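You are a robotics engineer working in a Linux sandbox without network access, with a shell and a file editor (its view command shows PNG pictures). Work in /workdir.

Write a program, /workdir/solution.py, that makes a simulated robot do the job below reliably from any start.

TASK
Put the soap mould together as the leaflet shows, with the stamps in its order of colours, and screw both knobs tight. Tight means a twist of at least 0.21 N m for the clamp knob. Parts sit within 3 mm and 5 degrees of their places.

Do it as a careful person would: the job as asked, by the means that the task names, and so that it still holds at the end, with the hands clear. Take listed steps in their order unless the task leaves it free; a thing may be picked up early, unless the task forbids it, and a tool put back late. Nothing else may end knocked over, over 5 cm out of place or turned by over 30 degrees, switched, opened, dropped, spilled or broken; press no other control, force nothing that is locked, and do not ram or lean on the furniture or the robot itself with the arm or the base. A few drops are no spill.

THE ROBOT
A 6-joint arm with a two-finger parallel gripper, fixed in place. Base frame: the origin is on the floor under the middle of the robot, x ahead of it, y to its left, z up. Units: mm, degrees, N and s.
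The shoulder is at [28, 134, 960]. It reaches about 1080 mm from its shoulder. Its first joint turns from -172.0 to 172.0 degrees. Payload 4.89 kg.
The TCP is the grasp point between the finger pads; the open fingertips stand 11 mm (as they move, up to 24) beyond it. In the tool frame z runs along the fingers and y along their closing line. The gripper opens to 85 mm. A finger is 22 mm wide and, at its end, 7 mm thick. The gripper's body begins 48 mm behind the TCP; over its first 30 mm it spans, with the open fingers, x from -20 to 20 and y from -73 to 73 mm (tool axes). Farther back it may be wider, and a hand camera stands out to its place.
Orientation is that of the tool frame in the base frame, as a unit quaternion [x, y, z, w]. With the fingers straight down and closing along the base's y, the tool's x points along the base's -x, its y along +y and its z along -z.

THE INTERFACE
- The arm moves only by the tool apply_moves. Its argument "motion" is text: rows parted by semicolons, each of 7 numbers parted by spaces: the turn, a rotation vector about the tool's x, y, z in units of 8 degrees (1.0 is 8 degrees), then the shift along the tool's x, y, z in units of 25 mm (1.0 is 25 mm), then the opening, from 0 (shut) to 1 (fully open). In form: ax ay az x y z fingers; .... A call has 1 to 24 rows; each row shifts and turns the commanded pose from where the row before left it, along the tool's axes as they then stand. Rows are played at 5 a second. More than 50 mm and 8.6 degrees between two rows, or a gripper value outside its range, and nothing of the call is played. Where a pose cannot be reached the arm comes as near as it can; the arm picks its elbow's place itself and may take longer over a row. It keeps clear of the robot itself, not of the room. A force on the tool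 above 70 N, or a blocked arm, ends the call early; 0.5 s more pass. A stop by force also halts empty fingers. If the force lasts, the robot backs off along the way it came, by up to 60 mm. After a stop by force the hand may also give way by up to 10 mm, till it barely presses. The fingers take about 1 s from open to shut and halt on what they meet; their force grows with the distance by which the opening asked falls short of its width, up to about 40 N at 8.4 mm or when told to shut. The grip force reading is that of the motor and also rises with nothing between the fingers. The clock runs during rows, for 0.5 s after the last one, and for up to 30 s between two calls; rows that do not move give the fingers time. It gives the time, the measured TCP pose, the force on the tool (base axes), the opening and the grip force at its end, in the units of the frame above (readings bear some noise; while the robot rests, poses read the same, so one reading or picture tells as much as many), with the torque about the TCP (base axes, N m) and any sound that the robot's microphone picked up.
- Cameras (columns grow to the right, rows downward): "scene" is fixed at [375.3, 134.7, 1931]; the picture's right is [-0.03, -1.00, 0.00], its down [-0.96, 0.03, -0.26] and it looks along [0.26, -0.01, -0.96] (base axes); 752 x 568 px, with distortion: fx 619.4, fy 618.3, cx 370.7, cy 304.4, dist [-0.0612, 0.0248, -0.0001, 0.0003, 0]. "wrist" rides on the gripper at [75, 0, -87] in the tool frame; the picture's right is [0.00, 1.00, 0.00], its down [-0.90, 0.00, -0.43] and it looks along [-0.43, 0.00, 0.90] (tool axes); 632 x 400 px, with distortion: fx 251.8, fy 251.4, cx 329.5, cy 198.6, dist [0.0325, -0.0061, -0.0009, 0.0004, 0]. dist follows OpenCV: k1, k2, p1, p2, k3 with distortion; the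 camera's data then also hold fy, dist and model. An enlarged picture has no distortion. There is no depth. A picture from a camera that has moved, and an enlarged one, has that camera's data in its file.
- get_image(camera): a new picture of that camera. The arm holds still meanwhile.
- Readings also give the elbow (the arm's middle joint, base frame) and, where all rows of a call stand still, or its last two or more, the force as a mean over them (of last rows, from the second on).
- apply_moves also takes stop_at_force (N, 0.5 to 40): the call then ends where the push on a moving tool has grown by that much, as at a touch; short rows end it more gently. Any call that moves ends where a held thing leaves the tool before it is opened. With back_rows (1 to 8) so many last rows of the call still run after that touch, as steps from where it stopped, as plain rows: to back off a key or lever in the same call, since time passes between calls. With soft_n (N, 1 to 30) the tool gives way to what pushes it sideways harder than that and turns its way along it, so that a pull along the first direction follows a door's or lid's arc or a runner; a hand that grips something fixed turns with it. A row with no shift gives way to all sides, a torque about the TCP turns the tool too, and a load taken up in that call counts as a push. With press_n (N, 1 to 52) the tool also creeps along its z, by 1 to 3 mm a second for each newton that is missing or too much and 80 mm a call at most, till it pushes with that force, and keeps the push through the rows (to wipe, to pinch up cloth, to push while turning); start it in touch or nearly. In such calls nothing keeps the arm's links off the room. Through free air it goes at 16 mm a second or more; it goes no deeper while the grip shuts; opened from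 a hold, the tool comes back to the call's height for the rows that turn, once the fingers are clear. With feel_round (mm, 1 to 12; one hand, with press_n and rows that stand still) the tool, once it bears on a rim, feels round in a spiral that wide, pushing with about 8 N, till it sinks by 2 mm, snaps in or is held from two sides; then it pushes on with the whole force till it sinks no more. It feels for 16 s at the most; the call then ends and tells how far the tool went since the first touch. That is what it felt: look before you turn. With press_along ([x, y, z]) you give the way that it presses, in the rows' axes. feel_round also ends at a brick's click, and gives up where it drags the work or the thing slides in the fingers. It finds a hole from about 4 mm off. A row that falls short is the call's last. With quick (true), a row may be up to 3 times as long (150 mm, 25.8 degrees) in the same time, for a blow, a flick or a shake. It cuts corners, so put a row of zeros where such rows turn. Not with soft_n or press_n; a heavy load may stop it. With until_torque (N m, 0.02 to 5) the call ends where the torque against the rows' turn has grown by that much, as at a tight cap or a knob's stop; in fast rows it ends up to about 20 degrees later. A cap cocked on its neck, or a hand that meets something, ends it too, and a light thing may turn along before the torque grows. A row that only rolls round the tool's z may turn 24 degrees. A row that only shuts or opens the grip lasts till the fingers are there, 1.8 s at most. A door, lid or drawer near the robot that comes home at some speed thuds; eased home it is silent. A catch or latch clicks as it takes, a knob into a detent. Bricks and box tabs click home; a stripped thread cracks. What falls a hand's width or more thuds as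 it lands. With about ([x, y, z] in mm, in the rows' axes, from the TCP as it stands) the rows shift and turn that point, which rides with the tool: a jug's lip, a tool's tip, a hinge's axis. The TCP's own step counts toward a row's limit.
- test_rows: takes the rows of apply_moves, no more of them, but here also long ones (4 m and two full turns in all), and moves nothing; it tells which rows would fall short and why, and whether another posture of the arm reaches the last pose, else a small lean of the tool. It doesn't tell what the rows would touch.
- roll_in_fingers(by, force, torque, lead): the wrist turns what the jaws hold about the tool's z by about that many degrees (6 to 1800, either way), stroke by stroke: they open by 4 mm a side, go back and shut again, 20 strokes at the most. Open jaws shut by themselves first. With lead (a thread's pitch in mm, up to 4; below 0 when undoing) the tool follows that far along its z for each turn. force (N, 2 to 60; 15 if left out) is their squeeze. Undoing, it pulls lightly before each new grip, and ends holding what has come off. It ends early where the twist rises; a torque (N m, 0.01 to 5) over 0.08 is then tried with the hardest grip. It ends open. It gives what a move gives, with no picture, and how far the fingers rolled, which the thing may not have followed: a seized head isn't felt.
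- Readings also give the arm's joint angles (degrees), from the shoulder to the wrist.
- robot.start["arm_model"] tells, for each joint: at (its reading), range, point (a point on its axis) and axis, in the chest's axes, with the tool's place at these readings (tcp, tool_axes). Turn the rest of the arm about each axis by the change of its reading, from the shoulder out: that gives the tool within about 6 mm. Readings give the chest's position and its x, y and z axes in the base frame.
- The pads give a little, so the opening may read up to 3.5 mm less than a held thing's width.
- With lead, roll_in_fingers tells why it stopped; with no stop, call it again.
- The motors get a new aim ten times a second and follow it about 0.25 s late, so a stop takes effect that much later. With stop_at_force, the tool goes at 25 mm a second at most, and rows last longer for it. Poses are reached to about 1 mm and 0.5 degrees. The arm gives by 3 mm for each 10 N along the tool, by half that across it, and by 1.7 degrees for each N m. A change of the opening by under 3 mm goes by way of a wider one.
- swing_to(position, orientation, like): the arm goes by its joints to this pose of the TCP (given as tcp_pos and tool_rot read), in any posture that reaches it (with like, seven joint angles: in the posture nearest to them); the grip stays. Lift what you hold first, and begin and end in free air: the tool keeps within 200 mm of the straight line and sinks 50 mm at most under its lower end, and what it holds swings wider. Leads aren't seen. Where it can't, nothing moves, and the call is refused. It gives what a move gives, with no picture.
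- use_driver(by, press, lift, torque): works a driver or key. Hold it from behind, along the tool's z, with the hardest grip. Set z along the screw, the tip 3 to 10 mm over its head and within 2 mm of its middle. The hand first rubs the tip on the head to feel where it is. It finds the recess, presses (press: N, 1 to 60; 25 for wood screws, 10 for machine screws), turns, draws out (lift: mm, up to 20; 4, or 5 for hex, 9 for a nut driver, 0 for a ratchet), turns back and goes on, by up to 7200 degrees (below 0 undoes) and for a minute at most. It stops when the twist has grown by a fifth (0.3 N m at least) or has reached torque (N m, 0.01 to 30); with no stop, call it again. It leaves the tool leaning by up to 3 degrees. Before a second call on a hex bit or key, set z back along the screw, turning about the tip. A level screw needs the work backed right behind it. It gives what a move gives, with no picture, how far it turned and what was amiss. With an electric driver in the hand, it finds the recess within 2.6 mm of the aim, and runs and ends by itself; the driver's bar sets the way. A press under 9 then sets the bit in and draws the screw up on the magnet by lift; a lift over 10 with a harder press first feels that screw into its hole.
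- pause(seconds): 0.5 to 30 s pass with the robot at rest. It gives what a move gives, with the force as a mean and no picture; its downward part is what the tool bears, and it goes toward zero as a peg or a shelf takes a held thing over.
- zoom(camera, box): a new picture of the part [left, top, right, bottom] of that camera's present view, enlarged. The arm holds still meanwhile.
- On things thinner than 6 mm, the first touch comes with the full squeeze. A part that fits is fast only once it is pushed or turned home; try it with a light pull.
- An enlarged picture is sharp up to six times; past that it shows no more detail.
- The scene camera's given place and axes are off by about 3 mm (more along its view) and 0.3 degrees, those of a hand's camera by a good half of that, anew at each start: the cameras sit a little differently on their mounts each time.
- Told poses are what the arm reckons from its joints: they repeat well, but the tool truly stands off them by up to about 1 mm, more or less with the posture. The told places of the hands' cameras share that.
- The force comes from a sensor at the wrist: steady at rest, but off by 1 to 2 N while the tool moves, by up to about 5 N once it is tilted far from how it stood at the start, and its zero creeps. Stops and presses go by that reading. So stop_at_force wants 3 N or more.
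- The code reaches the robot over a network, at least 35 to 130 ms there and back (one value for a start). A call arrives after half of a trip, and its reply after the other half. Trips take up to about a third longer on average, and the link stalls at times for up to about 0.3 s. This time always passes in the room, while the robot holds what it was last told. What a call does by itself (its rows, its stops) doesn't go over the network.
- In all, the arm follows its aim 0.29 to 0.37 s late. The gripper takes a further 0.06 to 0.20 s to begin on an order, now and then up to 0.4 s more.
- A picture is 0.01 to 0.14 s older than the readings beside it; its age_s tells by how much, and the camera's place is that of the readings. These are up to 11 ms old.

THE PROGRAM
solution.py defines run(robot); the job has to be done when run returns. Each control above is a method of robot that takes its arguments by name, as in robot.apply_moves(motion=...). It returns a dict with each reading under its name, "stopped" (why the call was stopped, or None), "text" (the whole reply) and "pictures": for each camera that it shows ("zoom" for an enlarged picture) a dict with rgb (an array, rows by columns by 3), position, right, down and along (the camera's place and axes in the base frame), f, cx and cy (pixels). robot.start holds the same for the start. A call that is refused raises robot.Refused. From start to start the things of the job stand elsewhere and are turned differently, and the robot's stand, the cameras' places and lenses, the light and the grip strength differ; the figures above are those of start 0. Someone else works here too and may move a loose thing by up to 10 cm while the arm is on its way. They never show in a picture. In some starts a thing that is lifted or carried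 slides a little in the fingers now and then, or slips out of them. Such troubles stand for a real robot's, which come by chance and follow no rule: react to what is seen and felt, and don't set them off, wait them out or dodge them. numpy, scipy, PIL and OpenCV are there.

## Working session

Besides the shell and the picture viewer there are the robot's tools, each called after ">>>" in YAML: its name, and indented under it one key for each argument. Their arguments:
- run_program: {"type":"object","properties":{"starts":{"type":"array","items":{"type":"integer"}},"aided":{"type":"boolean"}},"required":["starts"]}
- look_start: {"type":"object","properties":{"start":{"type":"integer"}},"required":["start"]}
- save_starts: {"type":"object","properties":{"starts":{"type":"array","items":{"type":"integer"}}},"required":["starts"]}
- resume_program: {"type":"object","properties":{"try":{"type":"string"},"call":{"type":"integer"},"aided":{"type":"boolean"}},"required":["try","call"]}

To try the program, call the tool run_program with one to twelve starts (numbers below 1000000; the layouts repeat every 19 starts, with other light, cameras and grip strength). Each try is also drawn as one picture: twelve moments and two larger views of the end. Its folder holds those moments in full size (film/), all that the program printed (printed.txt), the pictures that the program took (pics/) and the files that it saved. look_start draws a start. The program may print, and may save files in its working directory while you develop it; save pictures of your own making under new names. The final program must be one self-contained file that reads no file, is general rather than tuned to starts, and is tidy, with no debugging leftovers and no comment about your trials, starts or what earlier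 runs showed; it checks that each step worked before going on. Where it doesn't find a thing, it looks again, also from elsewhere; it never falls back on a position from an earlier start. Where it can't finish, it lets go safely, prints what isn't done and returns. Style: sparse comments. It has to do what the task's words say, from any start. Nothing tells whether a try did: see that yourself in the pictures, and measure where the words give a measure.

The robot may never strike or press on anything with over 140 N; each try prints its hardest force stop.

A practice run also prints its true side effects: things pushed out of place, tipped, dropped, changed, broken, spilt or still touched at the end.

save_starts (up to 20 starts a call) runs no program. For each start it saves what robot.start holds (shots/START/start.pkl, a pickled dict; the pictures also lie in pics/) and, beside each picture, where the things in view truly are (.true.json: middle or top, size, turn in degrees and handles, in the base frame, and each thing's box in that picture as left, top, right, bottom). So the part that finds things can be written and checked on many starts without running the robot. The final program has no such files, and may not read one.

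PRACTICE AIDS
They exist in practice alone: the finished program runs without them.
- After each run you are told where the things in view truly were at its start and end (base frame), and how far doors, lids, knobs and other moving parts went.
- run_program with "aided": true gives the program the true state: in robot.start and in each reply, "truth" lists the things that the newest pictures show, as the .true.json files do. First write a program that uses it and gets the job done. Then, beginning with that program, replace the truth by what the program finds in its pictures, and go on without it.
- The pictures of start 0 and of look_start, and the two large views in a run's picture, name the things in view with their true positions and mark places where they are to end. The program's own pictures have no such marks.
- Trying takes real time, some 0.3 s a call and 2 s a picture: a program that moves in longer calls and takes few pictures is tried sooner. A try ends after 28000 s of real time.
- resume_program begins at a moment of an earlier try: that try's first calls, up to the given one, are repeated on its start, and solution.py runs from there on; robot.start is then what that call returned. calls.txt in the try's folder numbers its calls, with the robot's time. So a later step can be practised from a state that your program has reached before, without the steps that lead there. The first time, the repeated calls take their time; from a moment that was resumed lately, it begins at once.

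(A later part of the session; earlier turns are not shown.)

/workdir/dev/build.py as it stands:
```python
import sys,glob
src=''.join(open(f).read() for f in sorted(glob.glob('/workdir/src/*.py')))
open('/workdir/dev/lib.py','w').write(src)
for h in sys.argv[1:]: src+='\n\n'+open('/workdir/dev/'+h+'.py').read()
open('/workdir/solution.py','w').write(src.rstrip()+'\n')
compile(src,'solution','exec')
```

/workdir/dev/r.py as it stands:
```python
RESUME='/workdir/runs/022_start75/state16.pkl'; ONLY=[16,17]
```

```bash
cd /workdir; cat src/g_plan.py; cat dev/fast.py dev/lg.sh
```

```text
# ---------------------------------------------------------------- grips and moves

APPROACH = 32.0
DEPTHS = {SIDE: 18, END: 16, LONG: 16, SHORT: 16, KNOB: 15}
SCOOP_SLOPE, SCOOP_PLAY, SCOOP_BITE, OVERHANG = 50.0, 18.0, 4.5, 10.0
ASIDE = {END: 27, LONG: 28, SHORT: 16}  # off the middle, to keep clear of the studs and the crossings


class Grip:
    """hold is the part's pose in the tool's frame; play is how much wider than the part the fingers open.

    A fitting grip may put the part in its place. For a shallow one the fingertips feel their way down to the mat.
    """

    def __init__(self, hold, width, play, cost=0.0, fitting=True, shallow=False):
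        self.hold, self.width, self.play = hold, width, play
        self.cost, self.fitting, self.shallow = cost, fitting, shallow


@functools.lru_cache(None)
def grips_of(shape):
    aside = ASIDE.get(shape, 0)
    steepest = 0 if shape is KNOB else 30 if shape.disc else 15
    ways = [(Y, sign * Z, DEPTHS.get(shape, 9.5)) for sign in (-1, 1)]
    offsets = [0]
    if not shape.disc:
        ways += [(Z, sign * Y, 11 if shape.thin else min(shape.size[1] - 1.8, 16)) for sign in (-1, 1)]
        ways += [(-closing, entry, depth) for closing, entry, depth in ways]
        offsets = {0} | {sign * (aside + more) for sign in (-1, 1) for more in (0, 18, 36)}
    grips = []
    for (closing, entry, depth), offset, pitch, share in itertools.product(
            ways, offsets, (0, 14, -14, 28, -28, 37, -37, 45, -45, 53, -53), (1, 0.8)):
        width, thickness = np.abs([closing, entry]) @ shape.size
        fitting = bool(entry[2] < 0 and abs(pitch) <= steepest)
        depth = share * (depth + 7 * (abs(pitch) > 20 and thickness > 30))
        lean = np.radians(pitch)
        tool = (pose(np.array([np.cross(closing, entry), closing, entry]).T, 0)
                @ shift(offset + 11 * np.cos(lean) * np.clip(pitch / 45, -1, 1), 0, depth - thickness / 2 - 11 * abs(np.sin(lean)))
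                @ turn(Y, pitch) @ shift(z=-tip_length(width)))
        cost = abs(pitch) / 10 + 6 * (1 - share) + abs(abs(offset) - aside * fitting) / (4 if shape is SHORT else 12)
        cost += (offset > 0) * (2 if shape is SHORT else 0.3)
        for play, dearer in ((14, 0), (7, 2.5)):
            if all((shape.solid.distance(carry(tool, points)) - radii).min() > 2
                   for points, radii in hand_balls(round(width + play))[1:]):
                grips.append(Grip(inv(tool), width, play, cost + dearer, fitting))
        rim = shape.size[1] - (MAT - TABLE) * (not shape.thin)
        if closing[2] and pitch == 0 and share == 1 and rim > 2 and (shape.thin or offset == 0):
            grips.append(Grip(inv(tool @ shift(z=rim - depth)), width, 7, cost + 15, False, True))
    return sorted(grips, key=lambda grip: grip.cost)


def way_in(shape, T, grip):
    """The fingers' opening, and the tool's poses from where it arrives to where it shuts.

    A board that lies flat is first scooped up: one fingertip goes under its overhanging edge and raises that.
    """
    tool = T @ inv(grip.hold)
    if tool[2, 2] < -0.5 or shape not in BOARDS or grip.hold[2, 2] > -0.999 or upward(T) != 1:
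        return grip.width + grip.play, [tool]
    face, opening = np.sign(T[2, 1]), grip.width + SCOOP_PLAY
    hinge, lip = (shape.size * (0, -face, end) / 2 for end in (-1, 1))
    rising = [T @ about(hinge, turn(X, -face * slope))
              for slope in np.linspace(0, SCOOP_SLOPE - 90 + angle(T[:3, 2], Z), 10)]
    tool = rising[-1] @ inv(grip.hold)
    under = rising[-1] @ shift(y=face * SCOOP_PLAY / 2) @ inv(grip.hold)
    tip_only = under @ shift(z=SCOOP_BITE - tip_length(opening) + carry(grip.hold, lip)[2])
    arc = [shift(*carry(step, lip) - carry(rising[-1], lip)) @ tip_only for step in rising]
    return opening, [shift(*1.5 * T[:3, 2]) @ arc[0]] + arc + [under, tool]


def tipped(place, seat, x, y, z, roll, pitch):
    """A board's pose at its slot's mouth, shifted and tipped over its leading corner by shares of the full angles."""
    corner = place.shape.size * (0.5, 0.5, -0.5)
    tip = turn(Y, pitch * place.tipping[1]) @ turn(X, -roll * place.tipping[0])
    return seat @ shift(x, y, z + place.mouth) @ about(corner, tip)


class Move:
    """Take the part as it lies at start with this grip, and leave it at end."""

    def __init__(self, cost, start, grip, end, final):
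        self.cost, self.start, self.grip, self.end, self.final = cost, start, grip, end, final


class Planner:
    """Finds a way to take a part to its place, putting it down in between where one grip will not do."""

    def __init__(self, bench, part, place):
        self.bench, self.part, self.shape, self.place = bench, part, part.shape, place
        self.obstacles = Obstacles(bench.solids(part))
        self.seat = functools.lru_cache(None)(self.best_seat)
        self.skews = (0,)  # leans of the pads against a part that is too far off for a square grip

    def crowding(self, T, grip):
        """The cost of taking or leaving the part at T with this grip."""
        bench, (opening, way) = self.bench, way_in(self.shape, T, grip)
        first, last = way[0], way[-1]
        if first[2, 2] > -0.5 or not all(map(bench.arm.reaches, (first, raised(last, 50), first @ shift(z=-50)))):
            return np.inf
        needed = -2 if grip.shallow else 0.3 if len(way) > 1 else 1.2
        if bench.room(first, self.obstacles, opening) < needed or bench.room(last, self.obstacles, grip.width) < needed:
            return np.inf
        least = min(bench.room(first @ shift(z=-back), self.obstacles, opening) for back in (8, 20, APPROACH))
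        if least < 1.2:
            return np.inf
        return 0.6 * max(0, 8 - least) + (bench.arm.posture(first)[0] / 130) ** 2 + angle(first[:3, 2], -Z) / 40

    def best_start(self, T, grip):
        if self.shape.disc and self.shape is not KNOB and abs(T[2, 2]) < 0.99:
            T = T @ turn(Z, bearing(T[2, :2]))
        pads = carry(inv(grip.hold), 12 * Z)
        skews = self.skews if T is self.part.T else (0,)
        starts = [(abs(skew) / 3, T @ twin @ about(pads, turn(X, skew))) for twin in self.shape.twins for skew in skews]
        return min(((cost + self.crowding(start, grip), start) for cost, start in starts), key=lambda pair: pair[0])

    def best_seat(self, grip):
        place, found = self.place, [(np.inf, None)]
        for twin in self.shape.twins:
            seat = self.bench.mould @ place.T @ twin
            cost = self.crowding(seat, Grip(grip.hold, grip.width, min(grip.play, 10)))
            above = [raised(seat, place.mouth + 40)] + ([tipped(place, seat, -2, -2, -2, 1, 1)] if place.tipping else [])
            if cost < np.inf and all(self.bench.room(T @ inv(grip.hold), self.obstacles, grip.width) > 1.5 for T in above):
                found.append((cost, seat))
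        return min(found, key=lambda pair: pair[0])

    def direct(self, T):
        best = Move(np.inf, None, None, None, True)
        for grip in grips_of(self.shape):
            if grip.cost > best.cost - 0.5:
                break
            if grip.fitting:
                cost, start = self.best_start(T, grip)
                if grip.cost + cost < best.cost and grip.cost + cost + self.seat(grip)[0] < best.cost:
                    best = Move(grip.cost + cost + self.seat(grip)[0], start, grip, self.seat(grip)[1], True)
        return best

    def spots(self):
        """Free spots on the mat and the table, the roomiest and handiest first."""
        bench = self.bench
        grid = np.array([(x, y, 0) for x in range(-200, 200, 30) for y in range(-580, 600, 30)], float)
        grid[:, 2] = [floor_at(point) for point in grid]
        points = carry(bench.frame, grid)
        room = np.min([solid.distance(points) for solid in self.obstacles.solids[2:]], axis=0)
        reach = np.linalg.norm((points - bench.arm.origin)[:, :2], axis=1)
        merit = np.minimum(room, 130) - 0.2 * np.abs(reach - 660) - 0.05 * np.linalg.norm(points - self.part.T[:3, 3], axis=1)
        spots = []
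        for index in np.argsort(-merit):
            if room[index] > 30 and all(np.linalg.norm(points[index] - old) > 70 for old in spots):
                spots.append(points[index])
        return spots[:10]

    def others(self, rack=True):
        """All obstacles but the table and the mat, with or without the rack."""
        solids = self.obstacles.solids
        return Obstacles(solids[2:] if rack else solids[2:3] + solids[len(self.bench.fixed):])

    def rests(self, stances):
        """Poses with the part at rest in one of these stances. A thin board stands only in the rack."""
        return self.rack_rests(stances) if self.shape.thin else self.free_rests(stances)

    def free_rests(self, stances):
        skin, others = self.shape.solid.skin(12), self.others()
        corners = Solid(np.eye(4), self.shape.size / 2 + 8).skin(400)
        for spot, yaw, stance in itertools.product(self.spots, range(0, 360, 45), stances):
            T = shift(*spot) @ turn(Z, yaw) @ shift(z=np.abs(stance[2, :3]) @ self.shape.size / 2) @ stance
            around = self.bench.local(carry(T, corners))
            if (len(set(map(floor_at, around))) == 1 and around[:, 0].min() > TABLE_X[0] + 12
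                    and others.room(carry(T, skin)) > 15):
                yield T

    def rack_rests(self, stances):
        skin = self.shape.solid.skin(8)
        for stance, (y, slot), yaw in itertools.product(stances, RACK_SLOTS.items(), (0, 180)):
            up = upward(stance)
            for x in RACK_X if up == 0 else [np.mean(RACK_X)]:
                T = self.bench.frame @ shift(x, y, MAT + self.shape.size[up] / 2) @ turn(Z, yaw) @ stance
                if up != 1 and slot < 6 and self.others(rack=False).room(carry(T, skin)) > 8:
                    yield T

    def overhanging_rests(self):
        """Poses with a board flat on the mat, one long edge standing out over the mat's."""
        skin, inset = self.shape.solid.skin(12), self.shape.size[2] / 2 - OVERHANG
        spots = [(MAT_X[0] + inset, y, -90) for y in (120, -120, 0, 240, -240, 340, -340)]
        spots += [(x, s * (MAT_Y[1] - inset), 90 + 90 * s) for x in (-120, -60, 0) for s in (-1, 1)]
        spots += [(MAT_X[1] - inset, y, 90) for y in (-340, 340)]
        for (x, y, yaw), twin in itertools.product(spots, (np.eye(4), turn(Z, 180))):
            T = self.bench.frame @ shift(x, y, MAT + self.shape.size[1] / 2) @ turn(Z, yaw) @ turn(X, 90) @ twin
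            if self.others().room(carry(T, skin)) > 15:
                yield T

    def parking(self, grip):
        """Where to put down a part that is held in this way."""
        stances = [np.eye(4), turn(X, 90), turn(X, -90), turn(X, 180), turn(Y, 90), turn(Y, -90)]
        for rests, stance in itertools.product((self.rests, self.free_rests), stances):
            if (stance @ inv(grip.hold))[2, 2] < -0.5:
                for T in rests([stance]):
                    if self.crowding(T, grip) < np.inf:
                        return T
        raise Trouble("there is nowhere to put the %s down" % self.shape.name)

    def staged(self, T, stages, choices=8):
        """The best first move of a way that leads through these stages, each a source of resting poses."""
        if not stages:
            return self.direct(T) if self.place else Move(0, None, None, None, True)
        start = functools.lru_cache(None)(lambda grip: self.best_start(T, grip))
        found, dead_ends = [], 0
        for rest in stages[0]():
            for grip in grips_of(self.shape):
                if (rest @ inv(grip.hold))[2, 2] < -0.5 and start(grip)[0] < np.inf and self.crowding(rest, grip) < np.inf:
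                    cost = grip.cost + start(grip)[0] + self.crowding(rest, grip) + self.staged(rest, stages[1:], 1).cost
                    if cost < np.inf:
                        found.append(Move(cost, start(grip)[1], grip, rest, False))
                    dead_ends += cost == np.inf
                    break
            if len(found) >= choices or dead_ends >= 2 * choices:
                break
        return min(found + [Move(np.inf, None, None, None, False)], key=lambda move: move.cost)

    def next_move(self):
        """None if there is no way. Without a place, the move only takes the part out of the way."""
        T, up = self.part.T, upward(self.part.T)
        upright, on_end, as_it_is = (functools.partial(self.rests, stances) for stances in (
            [np.eye(4)], [turn(Y, 90), turn(Y, -90)], [turn(X, 90 * np.sign(T[2, 1]) if up == 1 else 180)]))
        if max((T @ twin)[2, 2] for twin in self.shape.twins) > 0.6:
            ways = [[], [upright]]
        elif up == 0 or self.shape.disc and up == 1:
            ways = [[upright]]
        elif up == 1 and self.shape in BOARDS:
            ways = [[], [upright], [self.overhanging_rests], [self.overhanging_rests, upright]]
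        else:
            ways = [[on_end, upright], [as_it_is, on_end, upright]]
        ways = ways if self.place else [ways[-1][:1]]
        for self.skews, stages in [((0,), stages) for stages in ways] + [((-18, -10, 10, 18), ways[-1])]:
            move = self.staged(T, stages)
            if move.cost < np.inf:
                return move
        return None


def _screw(self, seat):
    knob = self.bench.held
    self.arm.read(self.robot.roll_in_fingers(by=90, force=25, torque=TIGHT, lead=THREAD_PITCH))
    self.let_go(); knob.T = pose(seat[:3, :3], (*seat[:2, 3], knob.T[2, 3])); knob.tight = True
Hand.screw = _screw
_seated = Job.seated
Job.seated = lambda job, part, place: part.tight and np.hypot(*(part.T - job.bench.mould @ place.T)[:2, 3]) < 2.4 if part.shape is KNOB else _seated(job, part, place)
#!/bin/bash
# usage: lg.sh RUN [from-pattern] [to-pattern]
sed -n "/${2:-.}/,${3:+/$3/}${3:-$}p" /dev/null 2>/dev/null
f=$(ls -d /workdir/runs/$1* | head -1)/log.txt
awk -v a="${2:-.}" -v b="${3:-NEVERMATCH}" '$0~a{p=1} p&&$0~b{exit} p' $f | sed 's/{.stopped.: "stopped in row \([0-9]*\): the force on the tool changed[^}]*}/row\1/; s/  */ /g' | cut -c1-${W:-190}
```

```bash
cd /workdir; echo "ONLY=[8,9,10,11]" > dev/r.py; python dev/build.py log r
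```

```text
(no output)
```

>>> run_program:
  starts: [81,100,79,98]

```text
start 81: the program ran to its end; ended at 831 s after 583 calls; force stops 0; side effects: none; picture: runs/025_start81/film.png
truly, at the start (base frame, mm): mould side middle [452.0, 220.0, 746.0], turned -90.0 degrees; mould end middle [655.0, 390.0, 769.0], turned 0.0 degrees; clamp bar middle [715.0, -175.0, 759.0], turned -90.0 degrees; mould side middle [515.0, 175.0, 771.0], turned -90.0 degrees; mould end middle [682.0, 681.0, 745.0], turned 29.0 degrees; clamp bar middle [715.0, -241.0, 759.0], turned -90.0 degrees; long divider middle [655.0, 477.0, 769.0], turned 0.0 degrees; short divider middle [655.0, 516.0, 769.0], turned 0.0 degrees; short divider middle [655.0, 555.0, 769.0], turned 0.0 degrees; short divider middle [655.0, 594.0, 769.0], turned 0.0 degrees; flower stamp middle [656.0, -332.0, 746.0], turned -71.0 degrees; star stamp middle [586.0, 45.0, 755.0], turned 174.0 degrees; ring stamp middle [730.0, -375.0, 746.0], turned -26.0 degrees; pearl stamp middle [584.0, 125.0, 755.0], turned -105.0 degrees; ring stamp middle [958.0, -65.0, 746.0], turned 42.0 degrees; pearl stamp middle [457.0, -2.0, 746.0], turned 52.0 degrees
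truly, at the end (base frame, mm): mould side middle [637.0, 175.0, 784.0], turned -90.0 degrees; mould end middle [716.0, 298.0, 787.0], turned -180.0 degrees; clamp bar middle [715.0, -175.0, 759.0], turned -90.0 degrees; mould side middle [794.0, 175.0, 784.0], turned 90.0 degrees; mould end middle [498.0, 515.0, 754.0], turned 87.0 degrees; clamp bar middle [715.0, -241.0, 759.0], turned -90.0 degrees; long divider middle [655.0, 477.0, 769.0], turned 0.0 degrees; short divider middle [655.0, 516.0, 769.0], turned 0.0 degrees; short divider middle [655.0, 555.0, 769.0], turned 0.0 degrees; short divider middle [655.0, 594.0, 769.0], turned 0.0 degrees; flower stamp middle [656.0, -332.0, 746.0], turned -71.0 degrees; star stamp middle [586.0, 45.0, 755.0], turned 174.0 degrees; ring stamp middle [730.0, -375.0, 746.0], turned -26.0 degrees; pearl stamp middle [584.0, 125.0, 755.0], turned -105.0 degrees; ring stamp middle [958.0, -65.0, 746.0], turned 42.0 degrees; pearl stamp middle [457.0, -2.0, 746.0], turned 52.0 degrees
the mould side has left the fingers; trying again
the mould side does not go in; trying again
the fingers did not close on the mould end; trying again
the fingers did not close on the mould end; trying again
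the fingers did not close on the mould end; trying again
the fingers did not close on the mould end; trying again
the fingers did not close on the mould end; trying again
the fingers did not close on the mould end; trying again
the fingers did not close on the mould end; trying again
the fingers did not close on the mould end; trying again
the fingers did not close on the mould end; trying again
the fingers did not close on the mould end; trying again
the fingers did not close on the mould end; trying again
the fingers did not close on the mould end; trying again
Stopped: the mould end could not be fitted.
Not done: mould end.

start 100: the program ran to its end; ended at 384 s after 280 calls; force stops 0; side effects: none; picture: runs/025_start100/film.png
truly, at the start (base frame, mm): mould side middle [452.0, 220.0, 746.0], turned -90.0 degrees; mould end middle [655.0, 390.0, 769.0], turned 0.0 degrees; clamp bar middle [715.0, -175.0, 759.0], turned -90.0 degrees; mould side middle [515.0, 175.0, 771.0], turned -90.0 degrees; mould end middle [682.0, 681.0, 745.0], turned 29.0 degrees; clamp bar middle [715.0, -241.0, 759.0], turned -90.0 degrees; long divider middle [655.0, 477.0, 769.0], turned 0.0 degrees; short divider middle [655.0, 516.0, 769.0], turned 0.0 degrees; short divider middle [655.0, 555.0, 769.0], turned 0.0 degrees; short divider middle [655.0, 594.0, 769.0], turned 0.0 degrees; flower stamp middle [656.0, -332.0, 746.0], turned -71.0 degrees; star stamp middle [586.0, 45.0, 755.0], turned 174.0 degrees; ring stamp middle [730.0, -375.0, 746.0], turned -26.0 degrees; pearl stamp middle [584.0, 125.0, 755.0], turned -105.0 degrees; ring stamp middle [958.0, -65.0, 746.0], turned 42.0 degrees; pearl stamp middle [457.0, -2.0, 746.0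], turned 52.0 degrees
truly, at the end (base frame, mm): mould side middle [452.0, 220.0, 746.0], turned -90.0 degrees; mould end middle [655.0, 390.0, 769.0], turned 0.0 degrees; clamp bar middle [715.0, -175.0, 759.0], turned -90.0 degrees; mould side middle [793.0, 176.0, 784.0], turned 90.0 degrees; mould end middle [682.0, 681.0, 745.0], turned 29.0 degrees; clamp bar middle [715.0, -241.0, 759.0], turned -90.0 degrees; long divider middle [655.0, 477.0, 769.0], turned 0.0 degrees; short divider middle [655.0, 516.0, 769.0], turned 0.0 degrees; short divider middle [655.0, 555.0, 769.0], turned 0.0 degrees; short divider middle [655.0, 594.0, 769.0], turned 0.0 degrees; flower stamp middle [656.0, -332.0, 746.0], turned -71.0 degrees; star stamp middle [586.0, 45.0, 755.0], turned 174.0 degrees; ring stamp middle [730.0, -375.0, 746.0], turned -26.0 degrees; pearl stamp middle [584.0, 125.0, 755.0], turned -105.0 degrees; ring stamp middle [958.0, -65.0, 746.0], turned 42.0 degrees; pearl stamp middle [457.0, -2.0, 746.0], turned 52.0 degrees
a mould side is not where it was; trying again
a mould side is not where it was; trying again
a mould side is not where it was; trying again
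a mould side is not where it was; trying again
a mould side is not where it was; trying again
a mould side is not where it was; trying again
a mould side is not where it was; trying again
a mould side is not where it was; trying again
a mould side is not where it was; trying again
a mould side is not where it was; trying again
a mould side is not where it was; trying again
a mould side is not where it was; trying again
a mould side is not where it was; trying again
a mould side is not where it was; trying again
a mould side is not where it was; trying again
a mould side is not where it was; trying again
Stopped: the mould side could not be fitted.
Not done: mould side, mould end, mould end.

start 79: the program ran to its end; ended at 754 s after 508 calls; force stops 0; side effects: none; picture: runs/025_start79/film.png
truly, at the start (base frame, mm): mould side middle [617.0, 175.0, 771.0], turned -90.0 degrees; mould end middle [705.0, 390.0, 769.0], turned 0.0 degrees; clamp bar middle [902.0, -168.0, 755.0], turned -77.0 degrees; mould side middle [565.0, 175.0, 771.0], turned -90.0 degrees; mould end middle [717.0, 655.0, 745.0], turned 176.0 degrees; clamp bar middle [765.0, -241.0, 759.0], turned -90.0 degrees; long divider middle [705.0, 477.0, 769.0], turned 0.0 degrees; short divider middle [705.0, 516.0, 769.0], turned 0.0 degrees; short divider middle [705.0, 555.0, 769.0], turned 0.0 degrees; short divider middle [705.0, 594.0, 769.0], turned 0.0 degrees; flower stamp middle [771.0, -364.0, 746.0], turned -113.0 degrees; star stamp middle [593.0, -240.0, 755.0], turned -166.0 degrees; ring stamp middle [637.0, -354.0, 746.0], turned -149.0 degrees; pearl stamp middle [543.0, -109.0, 755.0], turned -8.0 degrees; ring stamp middle [507.0, 24.0,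 746.0], turned -21.0 degrees; pearl stamp middle [516.0, 167.0, 752.0], turned -90.0 degrees
truly, at the end (base frame, mm): mould side middle [844.0, 175.0, 784.0], turned 90.0 degrees; mould end middle [766.0, 298.0, 787.0], turned -180.0 degrees; clamp bar middle [902.0, -168.0, 755.0], turned -77.0 degrees; mould side middle [687.0, 175.0, 784.0], turned -90.0 degrees; mould end middle [544.0, 295.0, 754.0], turned 90.0 degrees; clamp bar middle [765.0, -241.0, 759.0], turned -90.0 degrees; long divider middle [705.0, 477.0, 769.0], turned 0.0 degrees; short divider middle [705.0, 516.0, 769.0], turned 0.0 degrees; short divider middle [705.0, 555.0, 769.0], turned 0.0 degrees; short divider middle [705.0, 594.0, 769.0], turned 0.0 degrees; flower stamp middle [771.0, -364.0, 746.0], turned -113.0 degrees; star stamp middle [593.0, -240.0, 755.0], turned -166.0 degrees; ring stamp middle [637.0, -354.0, 746.0], turned -149.0 degrees; pearl stamp middle [543.0, -109.0, 755.0], turned -8.0 degrees; ring stamp middle [507.0, 24.0, 746.0], turned -21.0 degrees; pearl stamp middle [516.0, 167.0, 752.0], turned -90.0 degrees
the fingers did not close on the mould end; trying again
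the fingers did not close on the mould end; trying again
the fingers did not close on the mould end; trying again
the fingers did not close on the mould end; trying again
the fingers did not close on the mould end; trying again
the fingers did not close on the mould end; trying again
the fingers did not close on the mould end; trying again
the fingers did not close on the mould end; trying again
the fingers did not close on the mould end; trying again
the fingers did not close on the mould end; trying again
the fingers did not close on the mould end; trying again
the fingers did not close on the mould end; trying again
Stopped: the mould end could not be fitted.
Not done: mould end.

start 98: the program ran to its end; ended at 732 s after 515 calls; force stops 0; side effects: none; picture: runs/025_start98/film.png
truly, at the start (base frame, mm): mould side middle [617.0, 175.0, 771.0], turned -90.0 degrees; mould end middle [705.0, 390.0, 769.0], turned 0.0 degrees; clamp bar middle [902.0, -168.0, 755.0], turned -77.0 degrees; mould side middle [565.0, 175.0, 771.0], turned -90.0 degrees; mould end middle [717.0, 655.0, 745.0], turned 176.0 degrees; clamp bar middle [765.0, -241.0, 759.0], turned -90.0 degrees; long divider middle [705.0, 477.0, 769.0], turned 0.0 degrees; short divider middle [705.0, 516.0, 769.0], turned 0.0 degrees; short divider middle [705.0, 555.0, 769.0], turned 0.0 degrees; short divider middle [705.0, 594.0, 769.0], turned 0.0 degrees; flower stamp middle [771.0, -364.0, 746.0], turned -113.0 degrees; star stamp middle [593.0, -240.0, 755.0], turned -166.0 degrees; ring stamp middle [637.0, -354.0, 746.0], turned -149.0 degrees; pearl stamp middle [543.0, -109.0, 755.0], turned -8.0 degrees; ring stamp middle [507.0, 24.0, 746.0],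 turned -21.0 degrees; pearl stamp middle [516.0, 167.0, 752.0], turned -90.0 degrees
truly, at the end (base frame, mm): mould side middle [844.0, 175.0, 784.0], turned 90.0 degrees; mould end middle [767.0, 297.0, 787.0], turned -180.0 degrees; clamp bar middle [903.0, -168.0, 755.0], turned -77.0 degrees; mould side middle [688.0, 175.0, 784.0], turned -90.0 degrees; mould end middle [549.0, 516.0, 754.0], turned 90.0 degrees; clamp bar middle [765.0, -241.0, 759.0], turned -90.0 degrees; long divider middle [706.0, 477.0, 769.0], turned 0.0 degrees; short divider middle [706.0, 516.0, 769.0], turned 0.0 degrees; short divider middle [706.0, 555.0, 769.0], turned 0.0 degrees; short divider middle [706.0, 594.0, 769.0], turned 0.0 degrees; flower stamp middle [771.0, -364.0, 746.0], turned -113.0 degrees; star stamp middle [593.0, -240.0, 755.0], turned -166.0 degrees; ring stamp middle [637.0, -354.0, 746.0], turned -149.0 degrees; pearl stamp middle [543.0, -109.0, 755.0], turned -8.0 degrees; ring stamp middle [507.0, 24.0, 746.0], turned -21.0 degrees; pearl stamp middle [516.0, 167.0, 752.0], turned -90.0 degrees
the fingers did not close on the mould end; trying again
the fingers did not close on the mould end; trying again
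the fingers did not close on the mould end; trying again
the fingers did not close on the mould end; trying again
the fingers did not close on the mould end; trying again
the fingers did not close on the mould end; trying again
the fingers did not close on the mould end; trying again
the fingers did not close on the mould end; trying again
the fingers did not close on the mould end; trying again
the fingers did not close on the mould end; trying again
the fingers did not close on the mould end; trying again
the mould end did not come up; trying again
the fingers did not close on the mould end; trying again
Stopped: the mould end could not be fitted.
Not done: mould end.
```

```bash
cd /workdir; W=220 dev/lg.sh 025_start81 "PLACE 17" | head -70; echo ------; W=220 dev/lg.sh 025_start100 "PLACE 17" | head -24
```

```text
 119 145.3 PLACE 17 mould side
 125 152.4 inspect#11 mould side [-263.4 44.7 -20.6 -90. 0. 89.9] [-0.1 0.1 0.3] 0.94
 125 152.4 plan final c4.8 play 14 tool [-292.3 80.8 -20.6 -90. -0. -90.1] -> [ -78. -36. 46.6 -180. 0. 90. ]
 129 158.3 pick#12 [ 0.7 0. 0.3 -0.1 0.2 0.1] 0.63
 136 171.0 shut mould side [ 0.2 3.4 -0.7 -1.2 -0.2 -0.3] F [-10. 1. 0.8] M [0.15, 0.66, 0.08]
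 140 172.9 hold#13 [ 1.2 -0.1 -2.2 -0.1 0.2 0.1] 0.80 w 12.2 SLID
 145 182.2 hold#14 [ 1.8 0.3 -2.3 0.1 -0.1 -0.1] 0.77 w 12.2 SLID
 148 190.2 tip True F [ 1.9 -2.7 9.8] M [-0.2, 0.06, 0.03]
 151 197.5 push False [ 0.1 -0.2 2.8] F [-2.4 0.3 12.5] w 12.2
 156 201.0 hold#15 [-0. 0.1 0.6 0. -1. 0. ] 0.80 w 12.2 
 159 209.2 tip True F [ 1.1 -3.5 11.3] M [-0.13, 0.0, 0.17]
 162 216.4 push False [ 0.1 -0. 2.4] F [-2.6 -0.2 12.1] w 12.2
 163 218.0 TROUBLE the mould side does not go in
 170 230.2 hold#16 [ 0.1 -0. -0.1 -0. -0.1 -0. ] 0.82 w 12.2 
 178 242.6 inspect#17 mould side [-199.3 82. 4.8 179.8 -0.1 89.8] [ 2.5 -0.2 0.5] 0.97
 178 242.6 plan final c0.8 play 14 tool [-199.4 82. 33.8 -179.8 0.1 -90.2] -> [-78. 0. 46.6 180. -0. -90. ]
 181 247.3 pick#18 [ 0. 0.1 -0.1 0. 0.1 0. ] 0.97
 189 256.4 hold#19 [ 0.1 0.1 -0.2 0.1 0. 0. ] 0.96 w 12.2 
 192 259.9 hold#20 [ 0. 0.1 0.1 -0.1 0.1 -0. ] 0.96 w 12.2 
 195 267.6 tip True F [3.1 1.4 4.3] M [-0.16, 0.06, 0.03]
 196 269.0 push True [-0.3 -0.5 0.5] F [2.7 1.2 6. ] w 12.2
 200 272.8 advance#21 [-0.2 0.1 -0. -0.5 -0. -0.1] 0.96
 200 272.8 PLACE 18 mould end
 204 278.1 inspect#22 mould end [-60.2 215.1 2.3 0.1 0.1 -0. ] [-0.2 0. -0.2] 0.96
 204 278.1 plan final c2.7 play 14 tool [ -87.2 215. 30.9 -179.9 0.1 -0. ] -> [ 27. 123. 48.5 -180. -0. 180. ]
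 208 286.4 pick#23 [ 0.2 -0.2 0. 0. -0.2 0. ] 0.95
 219 300.2 hold#24 [ 0.1 0.1 -0.1 0.1 -0.1 0. ] 0.92 w 9.9 
 223 308.3 hold#25 [-0. 0. -0. -0.1 -0.1 -0. ] 0.91 w 9.9 
 227 315.2 hold#26 [-0. -0. 0. -0.1 -0. -0.1] 0.92 w 9.9 
 227 315.2 tip True F [-0.2 0.3 0. ] M [-0.05, -0.01, -0.01]
 228 318.2 push True [ 0.3 0.2 -2.9] F [ 0. 0.2 -0.3] w 9.9
 235 328.4 drop [0.5]
 237 328.4 advance#27 [-0.6 0. 0.1 -0. 0.3 0.1] 0.94
 237 328.4 PLACE 19 mould end
 241 334.7 inspect#28 mould end [-33.5 505.5 -22.5 -90.2 -0.2 28.5] [0. 0.5 0.2] 0.90
 241 334.7 plan stage c6.5 play 14 tool [ -35.5 504.5 0.6 -179.8 14.2 -151.5] -> [-228. 337.8 10.1 180. 14. -90. ]
 245 339.8 pick#29 [ 0.1 -0.2 -0. 0. -0.1 0. ] 0.95
 256 354.8 hold#30 [-0.3 0.2 -0.1 -0. -0.1 -0. ] 0.89 w 40.0 
 259 359.2 hold#31 [ 0. 0. 0.1 -0. 0. -0. ] 0.91 w 40.0 
 261 361.4 apply_moves row8 F [0.4, 0.5, 0.8] w 40.0 26.8 z 775.2
 267 370.7 inspect#32 mould end [-227.5 340.3 -13. -89.9 -0. 90. ] [-0.2 -0.3 -0.1] 0.96
 267 370.7 plan final c3.0 play 14 tool [-256. 367.3 -12.9 -90.1 0. -90. ] -> [ 27. -123. 48.5 -180. -0. 180. ]
 271 376.0 pick#33 [-0.4 0.1 -0.4 -0.1 0.1 -0. ] 0.91
 281 392.3 TROUBLE the fingers did not close on the mould end
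 288 402.1 inspect#34 mould end [-224. 340.3 -12.5 -89.9 0.1 88.1] [ 0.4 -0.5 -3.1] 0.95
 288 402.1 plan final c2.7 play 14 tool [-251.6 368.2 -12.5 -90.1 -0.1 -91.9] -> [ 27. -123. 48.5 -180. -0. 180. ]
 292 406.6 pick#35 [ 0. 0.4 -0.1 -0.2 0. -0.2] 0.89
 302 422.8 TROUBLE the fingers did not close on the mould end
 309 432.8 inspect#36 mould end [-220.2 340.3 -12.7 -89.9 0.1 86. ] [ 0.1 -0.2 -3.7] 0.96
 309 432.8 plan final c3.1 play 14 tool [-250.5 315.4 -12.6 -90.1 -0.1 -94. ] -> [ -27. -123. 48.5 -180. -0. 180. ]
 313 437.2 pick#37 [-0.6 0.2 -0. -0.1 -0.1 -0.2] 0.91
 323 453.4 TROUBLE the fingers did not close on the mould end
 330 463.9 inspect#38 mould end [-217.2 339.9 -12.6 -89.9 0. 87.5] [ 0.4 -0.2 -3. ] 0.97
 330 463.9 plan stage c3.3 play 14 tool [-217.2 339.9 6.9 179.9 -0. -92.5] -> [-228. 340. 6.5 180. 0. -90. ]
 334 469.9 pick#39 [-0.2 0.3 -0. -0. -0. -0.1] 0.94
 342 479.9 hold#40 [-0.1 0.2 0.1 -0. -0.2 0. ] 0.92 w 40.0 
 345 482.6 hold#41 [ 0. -0. 0. 0. -0. 0.] 0.91 w 40.0 
 353 494.8 inspect#42 mould end [-227.7 340.5 -12.8 -89.9 0.1 90. ] [ 0.4 -0.3 -0.1] 0.93
 353 494.8 plan final c2.9 play 14 tool [-256.2 367.5 -12.8 -90.1 -0.1 -90. ] -> [ 27. -123. 48.5 -180. -0. 180. ]
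 357 499.9 pick#43 [-0.1 -0. -0.2 -0.2 -0. -0.1] 0.77
 365 513.3 TROUBLE the fingers did not close on the mould end
 372 523.3 inspect#44 mould end [-224.2 340.1 -12.9 -90. 0.1 88.3] [-0.3 0.2 -3.3] 0.96
 372 523.3 plan final c3.0 play 14 tool [-251.9 368. -13. -90. -0.1 -91.7] -> [ 27. -123. 48.5 -180. -0. 180. ]
 376 527.7 pick#45 [-0.1 0. -0.2 -0.1 -0.1 -0.1] 0.84
 386 544.3 TROUBLE the fingers did not close on the mould end
 393 554.0 inspect#46 mould end [-221.1 340.2 -12.8 -89.9 -0. 86.7] [ 0.2 -0.2 -2.8] 0.92
 393 554.0 plan final c3.2 play 14 tool [-251.1 314.9 -12.7 -90.1 0. -93.3] -> [ -27. -123. 48.5 -180. -0. 180. ]
 397 558.5 pick#47 [-0.1 0.1 -0.1 -0.2 -0.1 -0. ] 0.88
 407 575.0 TROUBLE the fingers did not close on the mould end
 414 585.0 inspect#48 mould end [-217.4 339.8 -12.8 -89.9 -0. 88.6] [-0. -0.1 -3.7] 0.96
------
 89 117.4 PLACE 17 mould side
 95 124.8 inspect#5 mould side [-263. 44.5 -20.9 -90. -0.2 89.9] [-0.4 0.1 -0. ] 0.97
 95 124.8 plan final c4.8 play 14 tool [-292. 80.5 -20.7 -90. 0.2 -90.1] -> [ -78. -36. 46.5 -180. 0. 90. ]
 99 131.1 pick#6 [ 1.1 0.4 -0.3 0.3 0. 0.1] 0.51
 99 131.1 TROUBLE a mould side is not where it was
 107 140.8 inspect#7 mould side [-262.9 44.6 -20.7 -89.9 -0.1 89.9] [ 0.1 -0.1 -0.1] 0.96
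 107 140.8 plan final c4.8 play 14 tool [-291.9 80.6 -20.6 -90.1 0.1 -90.1] -> [ -78. -36. 46.5 -180. 0. 90. ]
 111 147.2 pick#8 [ 0.9 0.3 -0.1 0.1 0.1 0.3] 0.52
 111 147.2 TROUBLE a mould side is not where it was
 119 157.8 inspect#9 mould side [-262.8 44.6 -20.9 -89.9 -0.2 89.9] [ 0.1 0.2 -0.1] 0.97
 119 157.8 plan final c4.8 play 14 tool [-291.8 80.7 -20.7 -90.1 0.2 -90.1] -> [ -78. -36. 46.5 -180. 0. 90. ]
 123 163.8 pick#10 [ 0.6 0.3 -0.2 0.3 0. 0.1] 0.49
 123 163.8 TROUBLE a mould side is not where it was
 131 174.5 inspect#11 mould side [-262.9 44.6 -20.7 -89.9 -0.2 89.9] [-0.1 -0.2 0.1] 0.96
 131 174.5 plan final c4.8 play 14 tool [-291.9 80.6 -20.6 -90.1 0.2 -90.1] -> [ -78. -36. 46.5 -180. 0. 90. ]
 135 180.5 pick#12 [ 0.9 0.3 -0.2 0.3 0.1 0.2] 0.53
 135 180.5 TROUBLE a mould side is not where it was
 143 191.1 inspect#13 mould side [-262.8 44.4 -21.2 -90. -0.2 89.9] [-0.2 0.4 -0.1] 0.96
 143 191.1 plan final c4.8 play 14 tool [-291.8 80.5 -21. -90. 0.2 -90.1] -> [ -78. -36. 46.5 -180. 0. 90. ]
 147 197.1 pick#14 [ 0.8 0.4 -0.2 0.3 0. 0.2] 0.51
 147 197.1 TROUBLE a mould side is not where it was
 155 207.7 inspect#15 mould side [-262.8 44.8 -20.7 -90. -0. 89.9] [ 0.4 -0.5 0. ] 0.96
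 155 207.7 plan final c4.8 play 14 tool [-291.8 80.9 -20.6 -90. 0. -90.1] -> [ -78. -36. 46.5 -180. 0. 90. ]
 159 213.7 pick#16 [ 0.5 0.2 -0. 0.2 0. 0.1] 0.51
```

View /workdir/runs/025_start81/film.png

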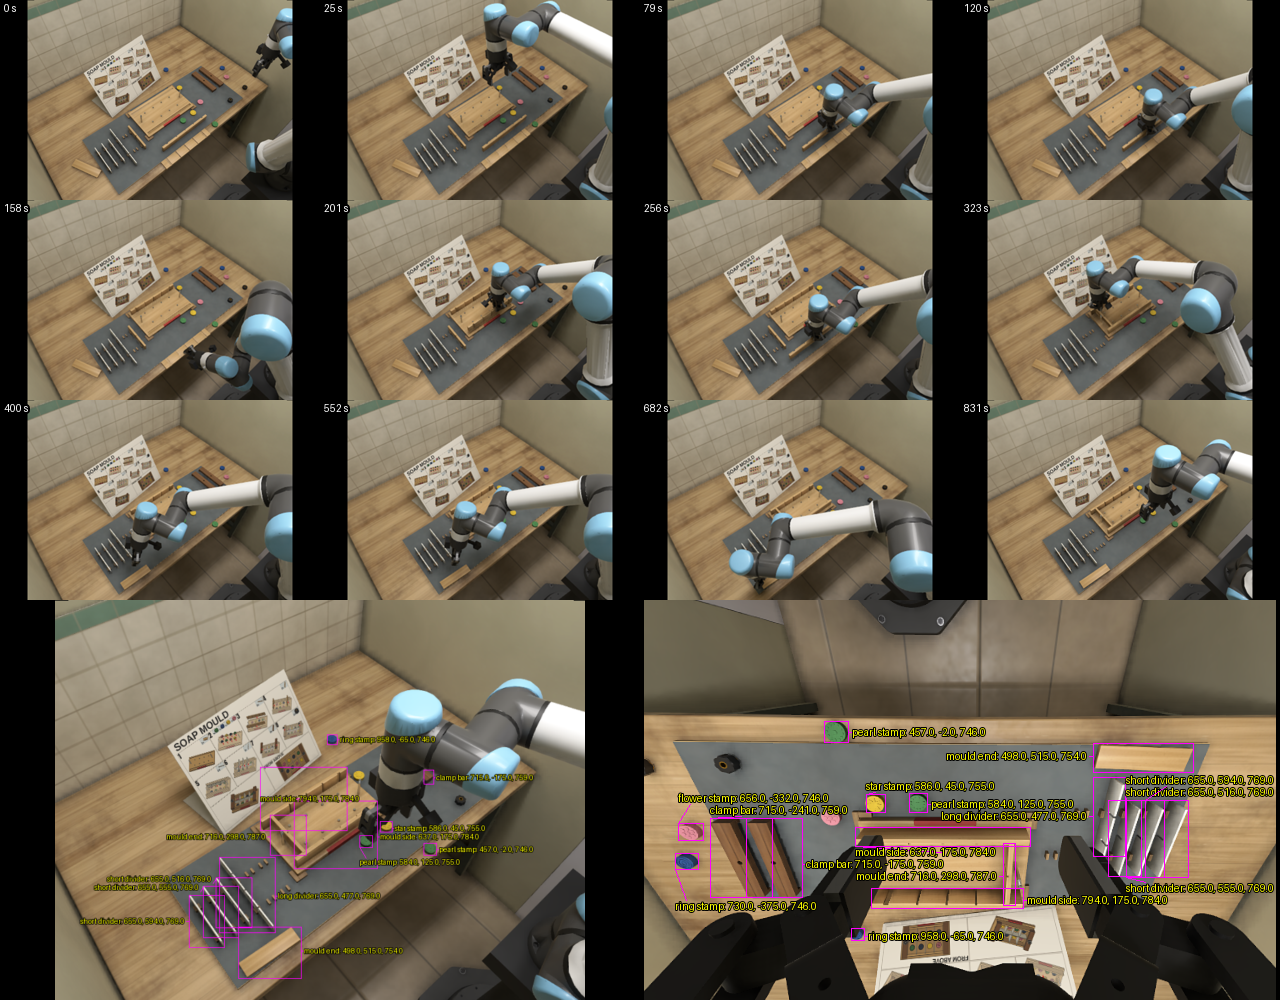

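```bash
cd /workdir; cat dev/sg.py; ./py dev/sg.py 025_start100 6,8 2; cat src/d_vision.py
```

```text
from ld import *
SH={s.name:s for s in KIT}
def sights(run):
    out=[]
    with open(glob.glob('/workdir/runs/%s*/sights.pkl'%run)[0],'rb') as f:
        while True:
            try: out.append(pickle.load(f))
            except EOFError: return out
def sighting(d):
    eye=FakeEye(d.get('bias')); eye.error=d['error']
    return Sighting(SH[d['shape']],[mkview(v,eye) for v in d['views']],[Solid(*s) for s in d['solids']],d['white'])
def show(run,ns,name='s',cols=2,k=1,marks=True):
    S=sights(run); ims=[]
    for n in ns:
        d=S[n]; sg=sighting(d)
        for v in sg.views:
            im=draw(v,[(sg.shape,d['T'])] if marks else [],sg.solids,k); cv2.putText(im,'#%d %s'%(n,d['tag']),(5,15),0,.5,(255,0,0)); ims.append(im)
    vw.sheet(ims,name,cols)
if __name__=='__main__':
    show(sys.argv[1],[int(a) for a in sys.argv[2].split(',')],cols=int(sys.argv[3]) if len(sys.argv)>3 else 2,marks=len(sys.argv)<5)
# ---------------------------------------------------------------- pictures and edge fitting

class View:
    """An enlarged picture from the hand's camera."""

    def __init__(self, picture, eye, opening):
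        self.eye, self.opening, self.rgb = eye, opening, picture["rgb"]
        axes = np.array([picture["right"], picture["down"], picture["along"]], float).T
        self.told = pose(Rotation.from_matrix(axes).as_matrix(), picture["position"])
        self.f, self.centre = picture["f"], np.array([picture["cx"], picture["cy"]])
        self.levels = {}

    @property
    def mount(self):
        """Where the camera would be if it sat just as it should on the hand."""
        return pose(self.eye.bias[:3, :3].T @ self.told[:3, :3], self.told[:3, 3] - self.eye.bias[:3, 3])

    @property
    def T(self):
        return self.mount @ self.eye.error

    @property
    def tool(self):
        return self.mount @ inv(CAMERA)

    def level(self, n):
        if n not in self.levels:
            self.levels[n] = cv2.pyrDown(self.level(n - 1)) if n else self.rgb
        return self.levels[n]

    def project(self, points):
        local = carry(inv(self.T), points)
        return local[..., :2] / np.maximum(local[..., 2:], 1) * self.f + self.centre

    def ray(self, pixel):
        return self.T[:3, :3] @ np.r_[(np.asarray(pixel) - self.centre) / self.f, 1]

    def frames(self, pixels, border=4):
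        return ((pixels > border) & (pixels < np.array(self.rgb.shape[1::-1]) - 1 - border)).all(-1)

    def shows(self, points, solids=(), grow=1.0):
        """Which points lie in the picture with neither the fingers nor the solids before them."""
        seen = self.frames(self.project(points))
        eye, tool = self.T[:3, 3], self.tool
        for solid in [part.moved(tool) for part in finger_solids(self.opening)] + list(solids):
            if seen.any():
                seen[seen] = ~solid.hides(eye, points[seen], grow)
        return seen

    def free(self):
        """A mask of the pixels that the fingers leave free."""
        mask = np.pad(np.ones(np.array(self.rgb.shape[:2]) - 2, np.uint8), 1)
        for solid in finger_solids(self.opening)[1:]:
            if solid.T[2, 3] > -70:
                outline = self.project(carry(self.tool, solid.skin(200)))
                hull = cv2.convexHull(np.clip(outline, -9000, 9000).astype(np.int32))
                cv2.fillConvexPoly(mask, hull, 0)
                cv2.polylines(mask, [hull], True, 0, int(self.f / 40))
        return mask

    def colours(self, points):
        pixels = self.project(points).astype(np.float32)
        grid = pixels.reshape(len(pixels), -1, 2)
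        found = cv2.remap(self.rgb, grid[..., 0], grid[..., 1], cv2.INTER_LINEAR)
        return found.reshape(*pixels.shape[:-1], 3).astype(float)


class Eye:
    """The hand's camera. bias is how its told pose differs from the tool's readings, in the base's axes;
    error is how far it truly sits from its seat on the hand."""

    def __init__(self, robot, arm):
        self.robot, self.arm = robot, arm
        self.lens = robot.start["pictures"]["wrist"]
        self.size = np.array(self.lens["rgb"].shape[1::-1], float)
        self.error, self.bias, self.biases = np.eye(4), np.eye(4), []

    def zoom(self, middle, times):
        half = self.size / times / 2
        middle = np.clip(middle, half, self.size - half)
        reply = self.robot.zoom(camera="wrist", box=[float(v) for v in (*middle - half, *middle + half)])
        view = View(reply["pictures"]["zoom"], self, self.arm.width)
        mount = self.arm.T @ CAMERA
        self.biases.append(np.r_[(view.told - mount)[:3, 3], mount[:3, :3] @ gap(mount, view.told)[3:]])
        self.bias = twist(np.median(self.biases[:200], axis=0))
        return view

    def pixels(self, tool, points):
        local = carry(inv(tool @ CAMERA @ self.error), points)
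        flat = local[..., :2] / np.maximum(local[..., 2:], 1)
        spread = (flat ** 2).sum(-1, keepdims=True)
        k1, k2 = self.lens["dist"][:2]
        warp = 1 + k1 * np.minimum(spread, 2.5) + k2 * np.minimum(spread, 2.5) ** 2
        return flat * warp * self.lens["f"] + (self.lens["cx"], self.lens["cy"])

    def shoot(self, points, least=2.5, most=6.0):
        """As few pictures as hold the points, each enlarged at least so many times."""
        pixels = self.pixels(self.arm.T, points)
        pixels = pixels[((pixels > 0) & (pixels < self.size)).all(1)]
        if not len(pixels):
            return []
        low, high = pixels.min(0) - 7, pixels.max(0) + 7
        counts = np.ceil((high - low) / self.size * least).astype(int)
        cell = (high - low) / counts
        times = min(most, (self.size / cell).min())
        middles = [low + cell * (np.array(index) + 0.5) for index in np.ndindex(*counts)]
        return [self.zoom(m, times) for m in middles if (np.abs(pixels - m) < cell / 2).all(1).any()]

    def panorama(self):
        return [self.zoom(self.size * (u, v), 2.4) for v in (0.21, 0.6) for u in (0.3, 0.7)]


class Trace:
    """The edges of a shape that one view shows, and the picture's contrast across them."""
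    STEP = 0.5

    def __init__(self, shape, T, view, solids, lengthwise):
        self.view = view
        eye = carry(inv(T), view.T[:3, 3])
        sight = unit(eye - shape.edges[:, :3])
        facing = np.maximum((sight * shape.edges[:, 6:9]).sum(1), (sight * shape.edges[:, 9:]).sum(1))
        keep = (facing > 0.07) & (np.abs((sight * shape.edges[:, 3:6]).sum(1)) < 0.93)
        if not lengthwise:
            keep &= np.abs(shape.edges[:, 3]) < 0.9
        if not shape.disc:
            keep &= ~shape.solid.hides(eye, shape.edges[:, :3], -0.4)
        keep[keep] = view.shows(carry(T, shape.edges[keep, :3]), solids, 0.8)
        self.edges, self.line = shape.edges[keep], shape.line[keep]

    def scan(self, T, reach):
        view = self.view
        points = carry(T, self.edges[:, :3])
        self.origin = view.project(points)
        along = unit(view.project(points + self.edges[:, 3:6] @ T[:3, :3].T) - self.origin)
        self.across = along[:, ::-1] * (1, -1)
        self.scale = view.f / np.median(carry(inv(view.T), points)[:, 2])
        self.reach = max(2.0, reach * self.scale)
        level = int(np.clip(np.ceil(np.log2(self.reach / 14)), 0, 3))
        self.grain = 2 ** level
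        count = int((self.reach / self.grain + 3) / self.STEP)
        steps = np.arange(-count, count + 1) * self.STEP
        self.offsets = steps * self.grain
        line = (self.origin / self.grain)[:, None] + steps[:, None] * self.across[:, None]
        profile = 0
        for aside in (-1.2, 0, 1.2):
            grid = (line + aside * along[:, None]).astype(np.float32)
            profile = profile + cv2.remap(view.level(level), grid[..., 0], grid[..., 1], cv2.INTER_CUBIC,
                                          borderMode=cv2.BORDER_REPLICATE) / np.float32(3)
        slope = ndimage.gaussian_filter1d(profile, 0.75 / self.STEP, axis=1, order=1) / self.STEP
        light = ndimage.uniform_filter1d(profile.mean(2), 9, axis=1)
        self.contrast = np.linalg.norm(slope, axis=2) / (light + 40)
        self.strength = self.contrast ** 2 / (self.contrast ** 2 + 0.03 ** 2)

    def match(self):
        """For each sample the offset of the likeliest edge, and its strength."""
        c = self.contrast
        peak = np.zeros(c.shape, bool)
        peak[:, 1:-1] = (c[:, 1:-1] >= c[:, :-2]) & (c[:, 1:-1] > c[:, 2:])
        merit = peak * self.strength * c ** 0.3 * np.exp(-(self.offsets / self.reach) ** 2)
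        best = np.clip(merit.argmax(1), 1, c.shape[1] - 2)
        rows = np.arange(len(best))
        before, at, after = c[rows, best - 1], c[rows, best], c[rows, best + 1]
        fine = np.clip((before - after) / (2 * (before - 2 * at + after) - 1e-9), -1, 1)
        return self.offsets[best] + fine * self.STEP * self.grain, self.strength[rows, best] * peak[rows, best]

    def slopes(self, T):
        """Pixels across each edge for a step of the part (six numbers) and of the camera (six more)."""
        to_camera = inv(self.view.T) @ T
        local = carry(to_camera, self.edges[:, :3])
        sideways = -(self.across * local[:, :2]).sum(1) / local[:, 2]
        push = np.c_[self.across, sideways] * self.view.f / local[:, 2:]
        own = push @ to_camera[:3, :3]
        return np.hstack([own, np.radians(np.cross(self.edges[:, :3], own)), -push, -np.radians(np.cross(local, push))])


def traces_of(shape, T, views, solids, lengthwise=True):
    near = [s for s in solids if s.distance(T[:3, 3]) < shape.size.max() / 2 + 120
            and (s.T[2, 3] + np.abs(s.T[2, :3]) @ s.half > T[2, 3] - shape.size.min() / 2 + 2)]
    traces = [Trace(shape, T, view, near, lengthwise) for view in views
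              if view.frames(view.project(carry(T, shape.edges[::7, :3]))).any()]
    return [trace for trace in traces if len(trace.edges) > (5 if lengthwise else 1)]


def slide(traces, T, moves, reach):
    """Of some small steps of the part, the one that lays most of its edges on contrast."""
    total = np.zeros(len(moves))
    for trace in traces:
        trace.scan(T, reach)
        index = np.rint((trace.slopes(T)[:, :6] @ moves.T - trace.offsets[0]) / (trace.STEP * trace.grain))
        inside = (index >= 0) & (index < len(trace.offsets))
        merit = trace.strength * np.minimum(trace.contrast / 0.15, 1) ** 0.5
        found = np.take_along_axis(merit, np.where(inside, index, 0).astype(int), 1) * inside
        total += (found / np.sqrt(np.bincount(trace.line)[trace.line])[:, None]).sum(0)
    return moves[np.argmax(total - 1e-3 * np.linalg.norm(moves, axis=1))]


def tally(traces, T, strict=False):
    """How much edge the pictures bear out, and how much is in sight; short edges count for more than their length."""
    found = total = 0.0
    for trace in traces:
        trace.scan(T, 0.8)
        offset, strength = trace.match()
        miss = np.abs(offset) / np.hypot(1.2, 0.5 * trace.scale)
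        hits = np.minimum(strength / 0.5, 1) * (1 / (1 + 6 * miss ** 2) if strict else miss < 1)
        weights = 1 / np.sqrt(np.bincount(trace.line)[trace.line])
        found, total = found + hits @ weights, total + weights.sum()
    return found, total


def fit(shape, T, views, solids=(), slack=(3, 3, 1, 1, 1, 2), search=0.0, reaches=(2, 1.2, 0.7, 0.5), eye=None):
    """Lays a shape's edges on those in the views. Gives its pose and the share of them that is borne out.

    slack is how far the pose may be from T, along and round its own axes; search is the radius of a first
    search over the table; with eye, that camera's error is fitted too.
    """
    traces = traces_of(shape, T, views, solids)
    if not traces:
        return T, 0.0
    if search:
        span = np.linspace(-search, search, 2 * int(min(search / 0.6, 12)) + 1)
        moves = np.array([(x, y, 0) for x in span for y in span]) @ T[:3, :3]
        T = T @ twist(slide(traces, T, np.hstack([moves, 0 * moves]), 1.3 * search))
        traces = traces_of(shape, T, views, solids) or traces
    guess, count = T, 12 if eye else 6
    stiffness = 1 / np.r_[slack, 2, 2, 2, 0.3, 0.3, 0.3][:count] ** 2
    for reach in reaches:
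        slopes, offsets, weights, widths = [], [], [], []
        for trace in traces:
            trace.scan(T, reach)
            offset, strength = trace.match()
            noise = np.hypot(0.5 * trace.grain, 0.12 * trace.scale)
            slopes.append(trace.slopes(T)[:, :count] / noise)
            offsets.append(offset / noise)
            weights.append(strength ** 2 / np.sqrt(np.bincount(trace.line)[trace.line]))
            widths.append(np.full(len(offset), max(1.0, 0.25 * trace.reach / noise)))
        slopes, offsets, weights, widths = map(np.concatenate, (slopes, offsets, weights, widths))
        drift = np.r_[gap(guess, T), gap(np.eye(4), eye.error) if eye else []]
        step = np.zeros(count)
        for loosen in (3, 2, 1.4, 1, 1):
            trust = weights / (1 + ((offsets - slopes @ step) / (widths * loosen)) ** 2) ** 2
            step = np.linalg.solve(slopes.T @ (slopes * trust[:, None]) + np.diag(stiffness),
                                   slopes.T @ (trust * offsets) - stiffness * drift)
        T = T @ twist(step[:6])
        if eye:
            eye.error = eye.error @ twist(step[6:])
    found, total = tally(traces, T)
    return T, (found + 1.5) / (total + 3)
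```

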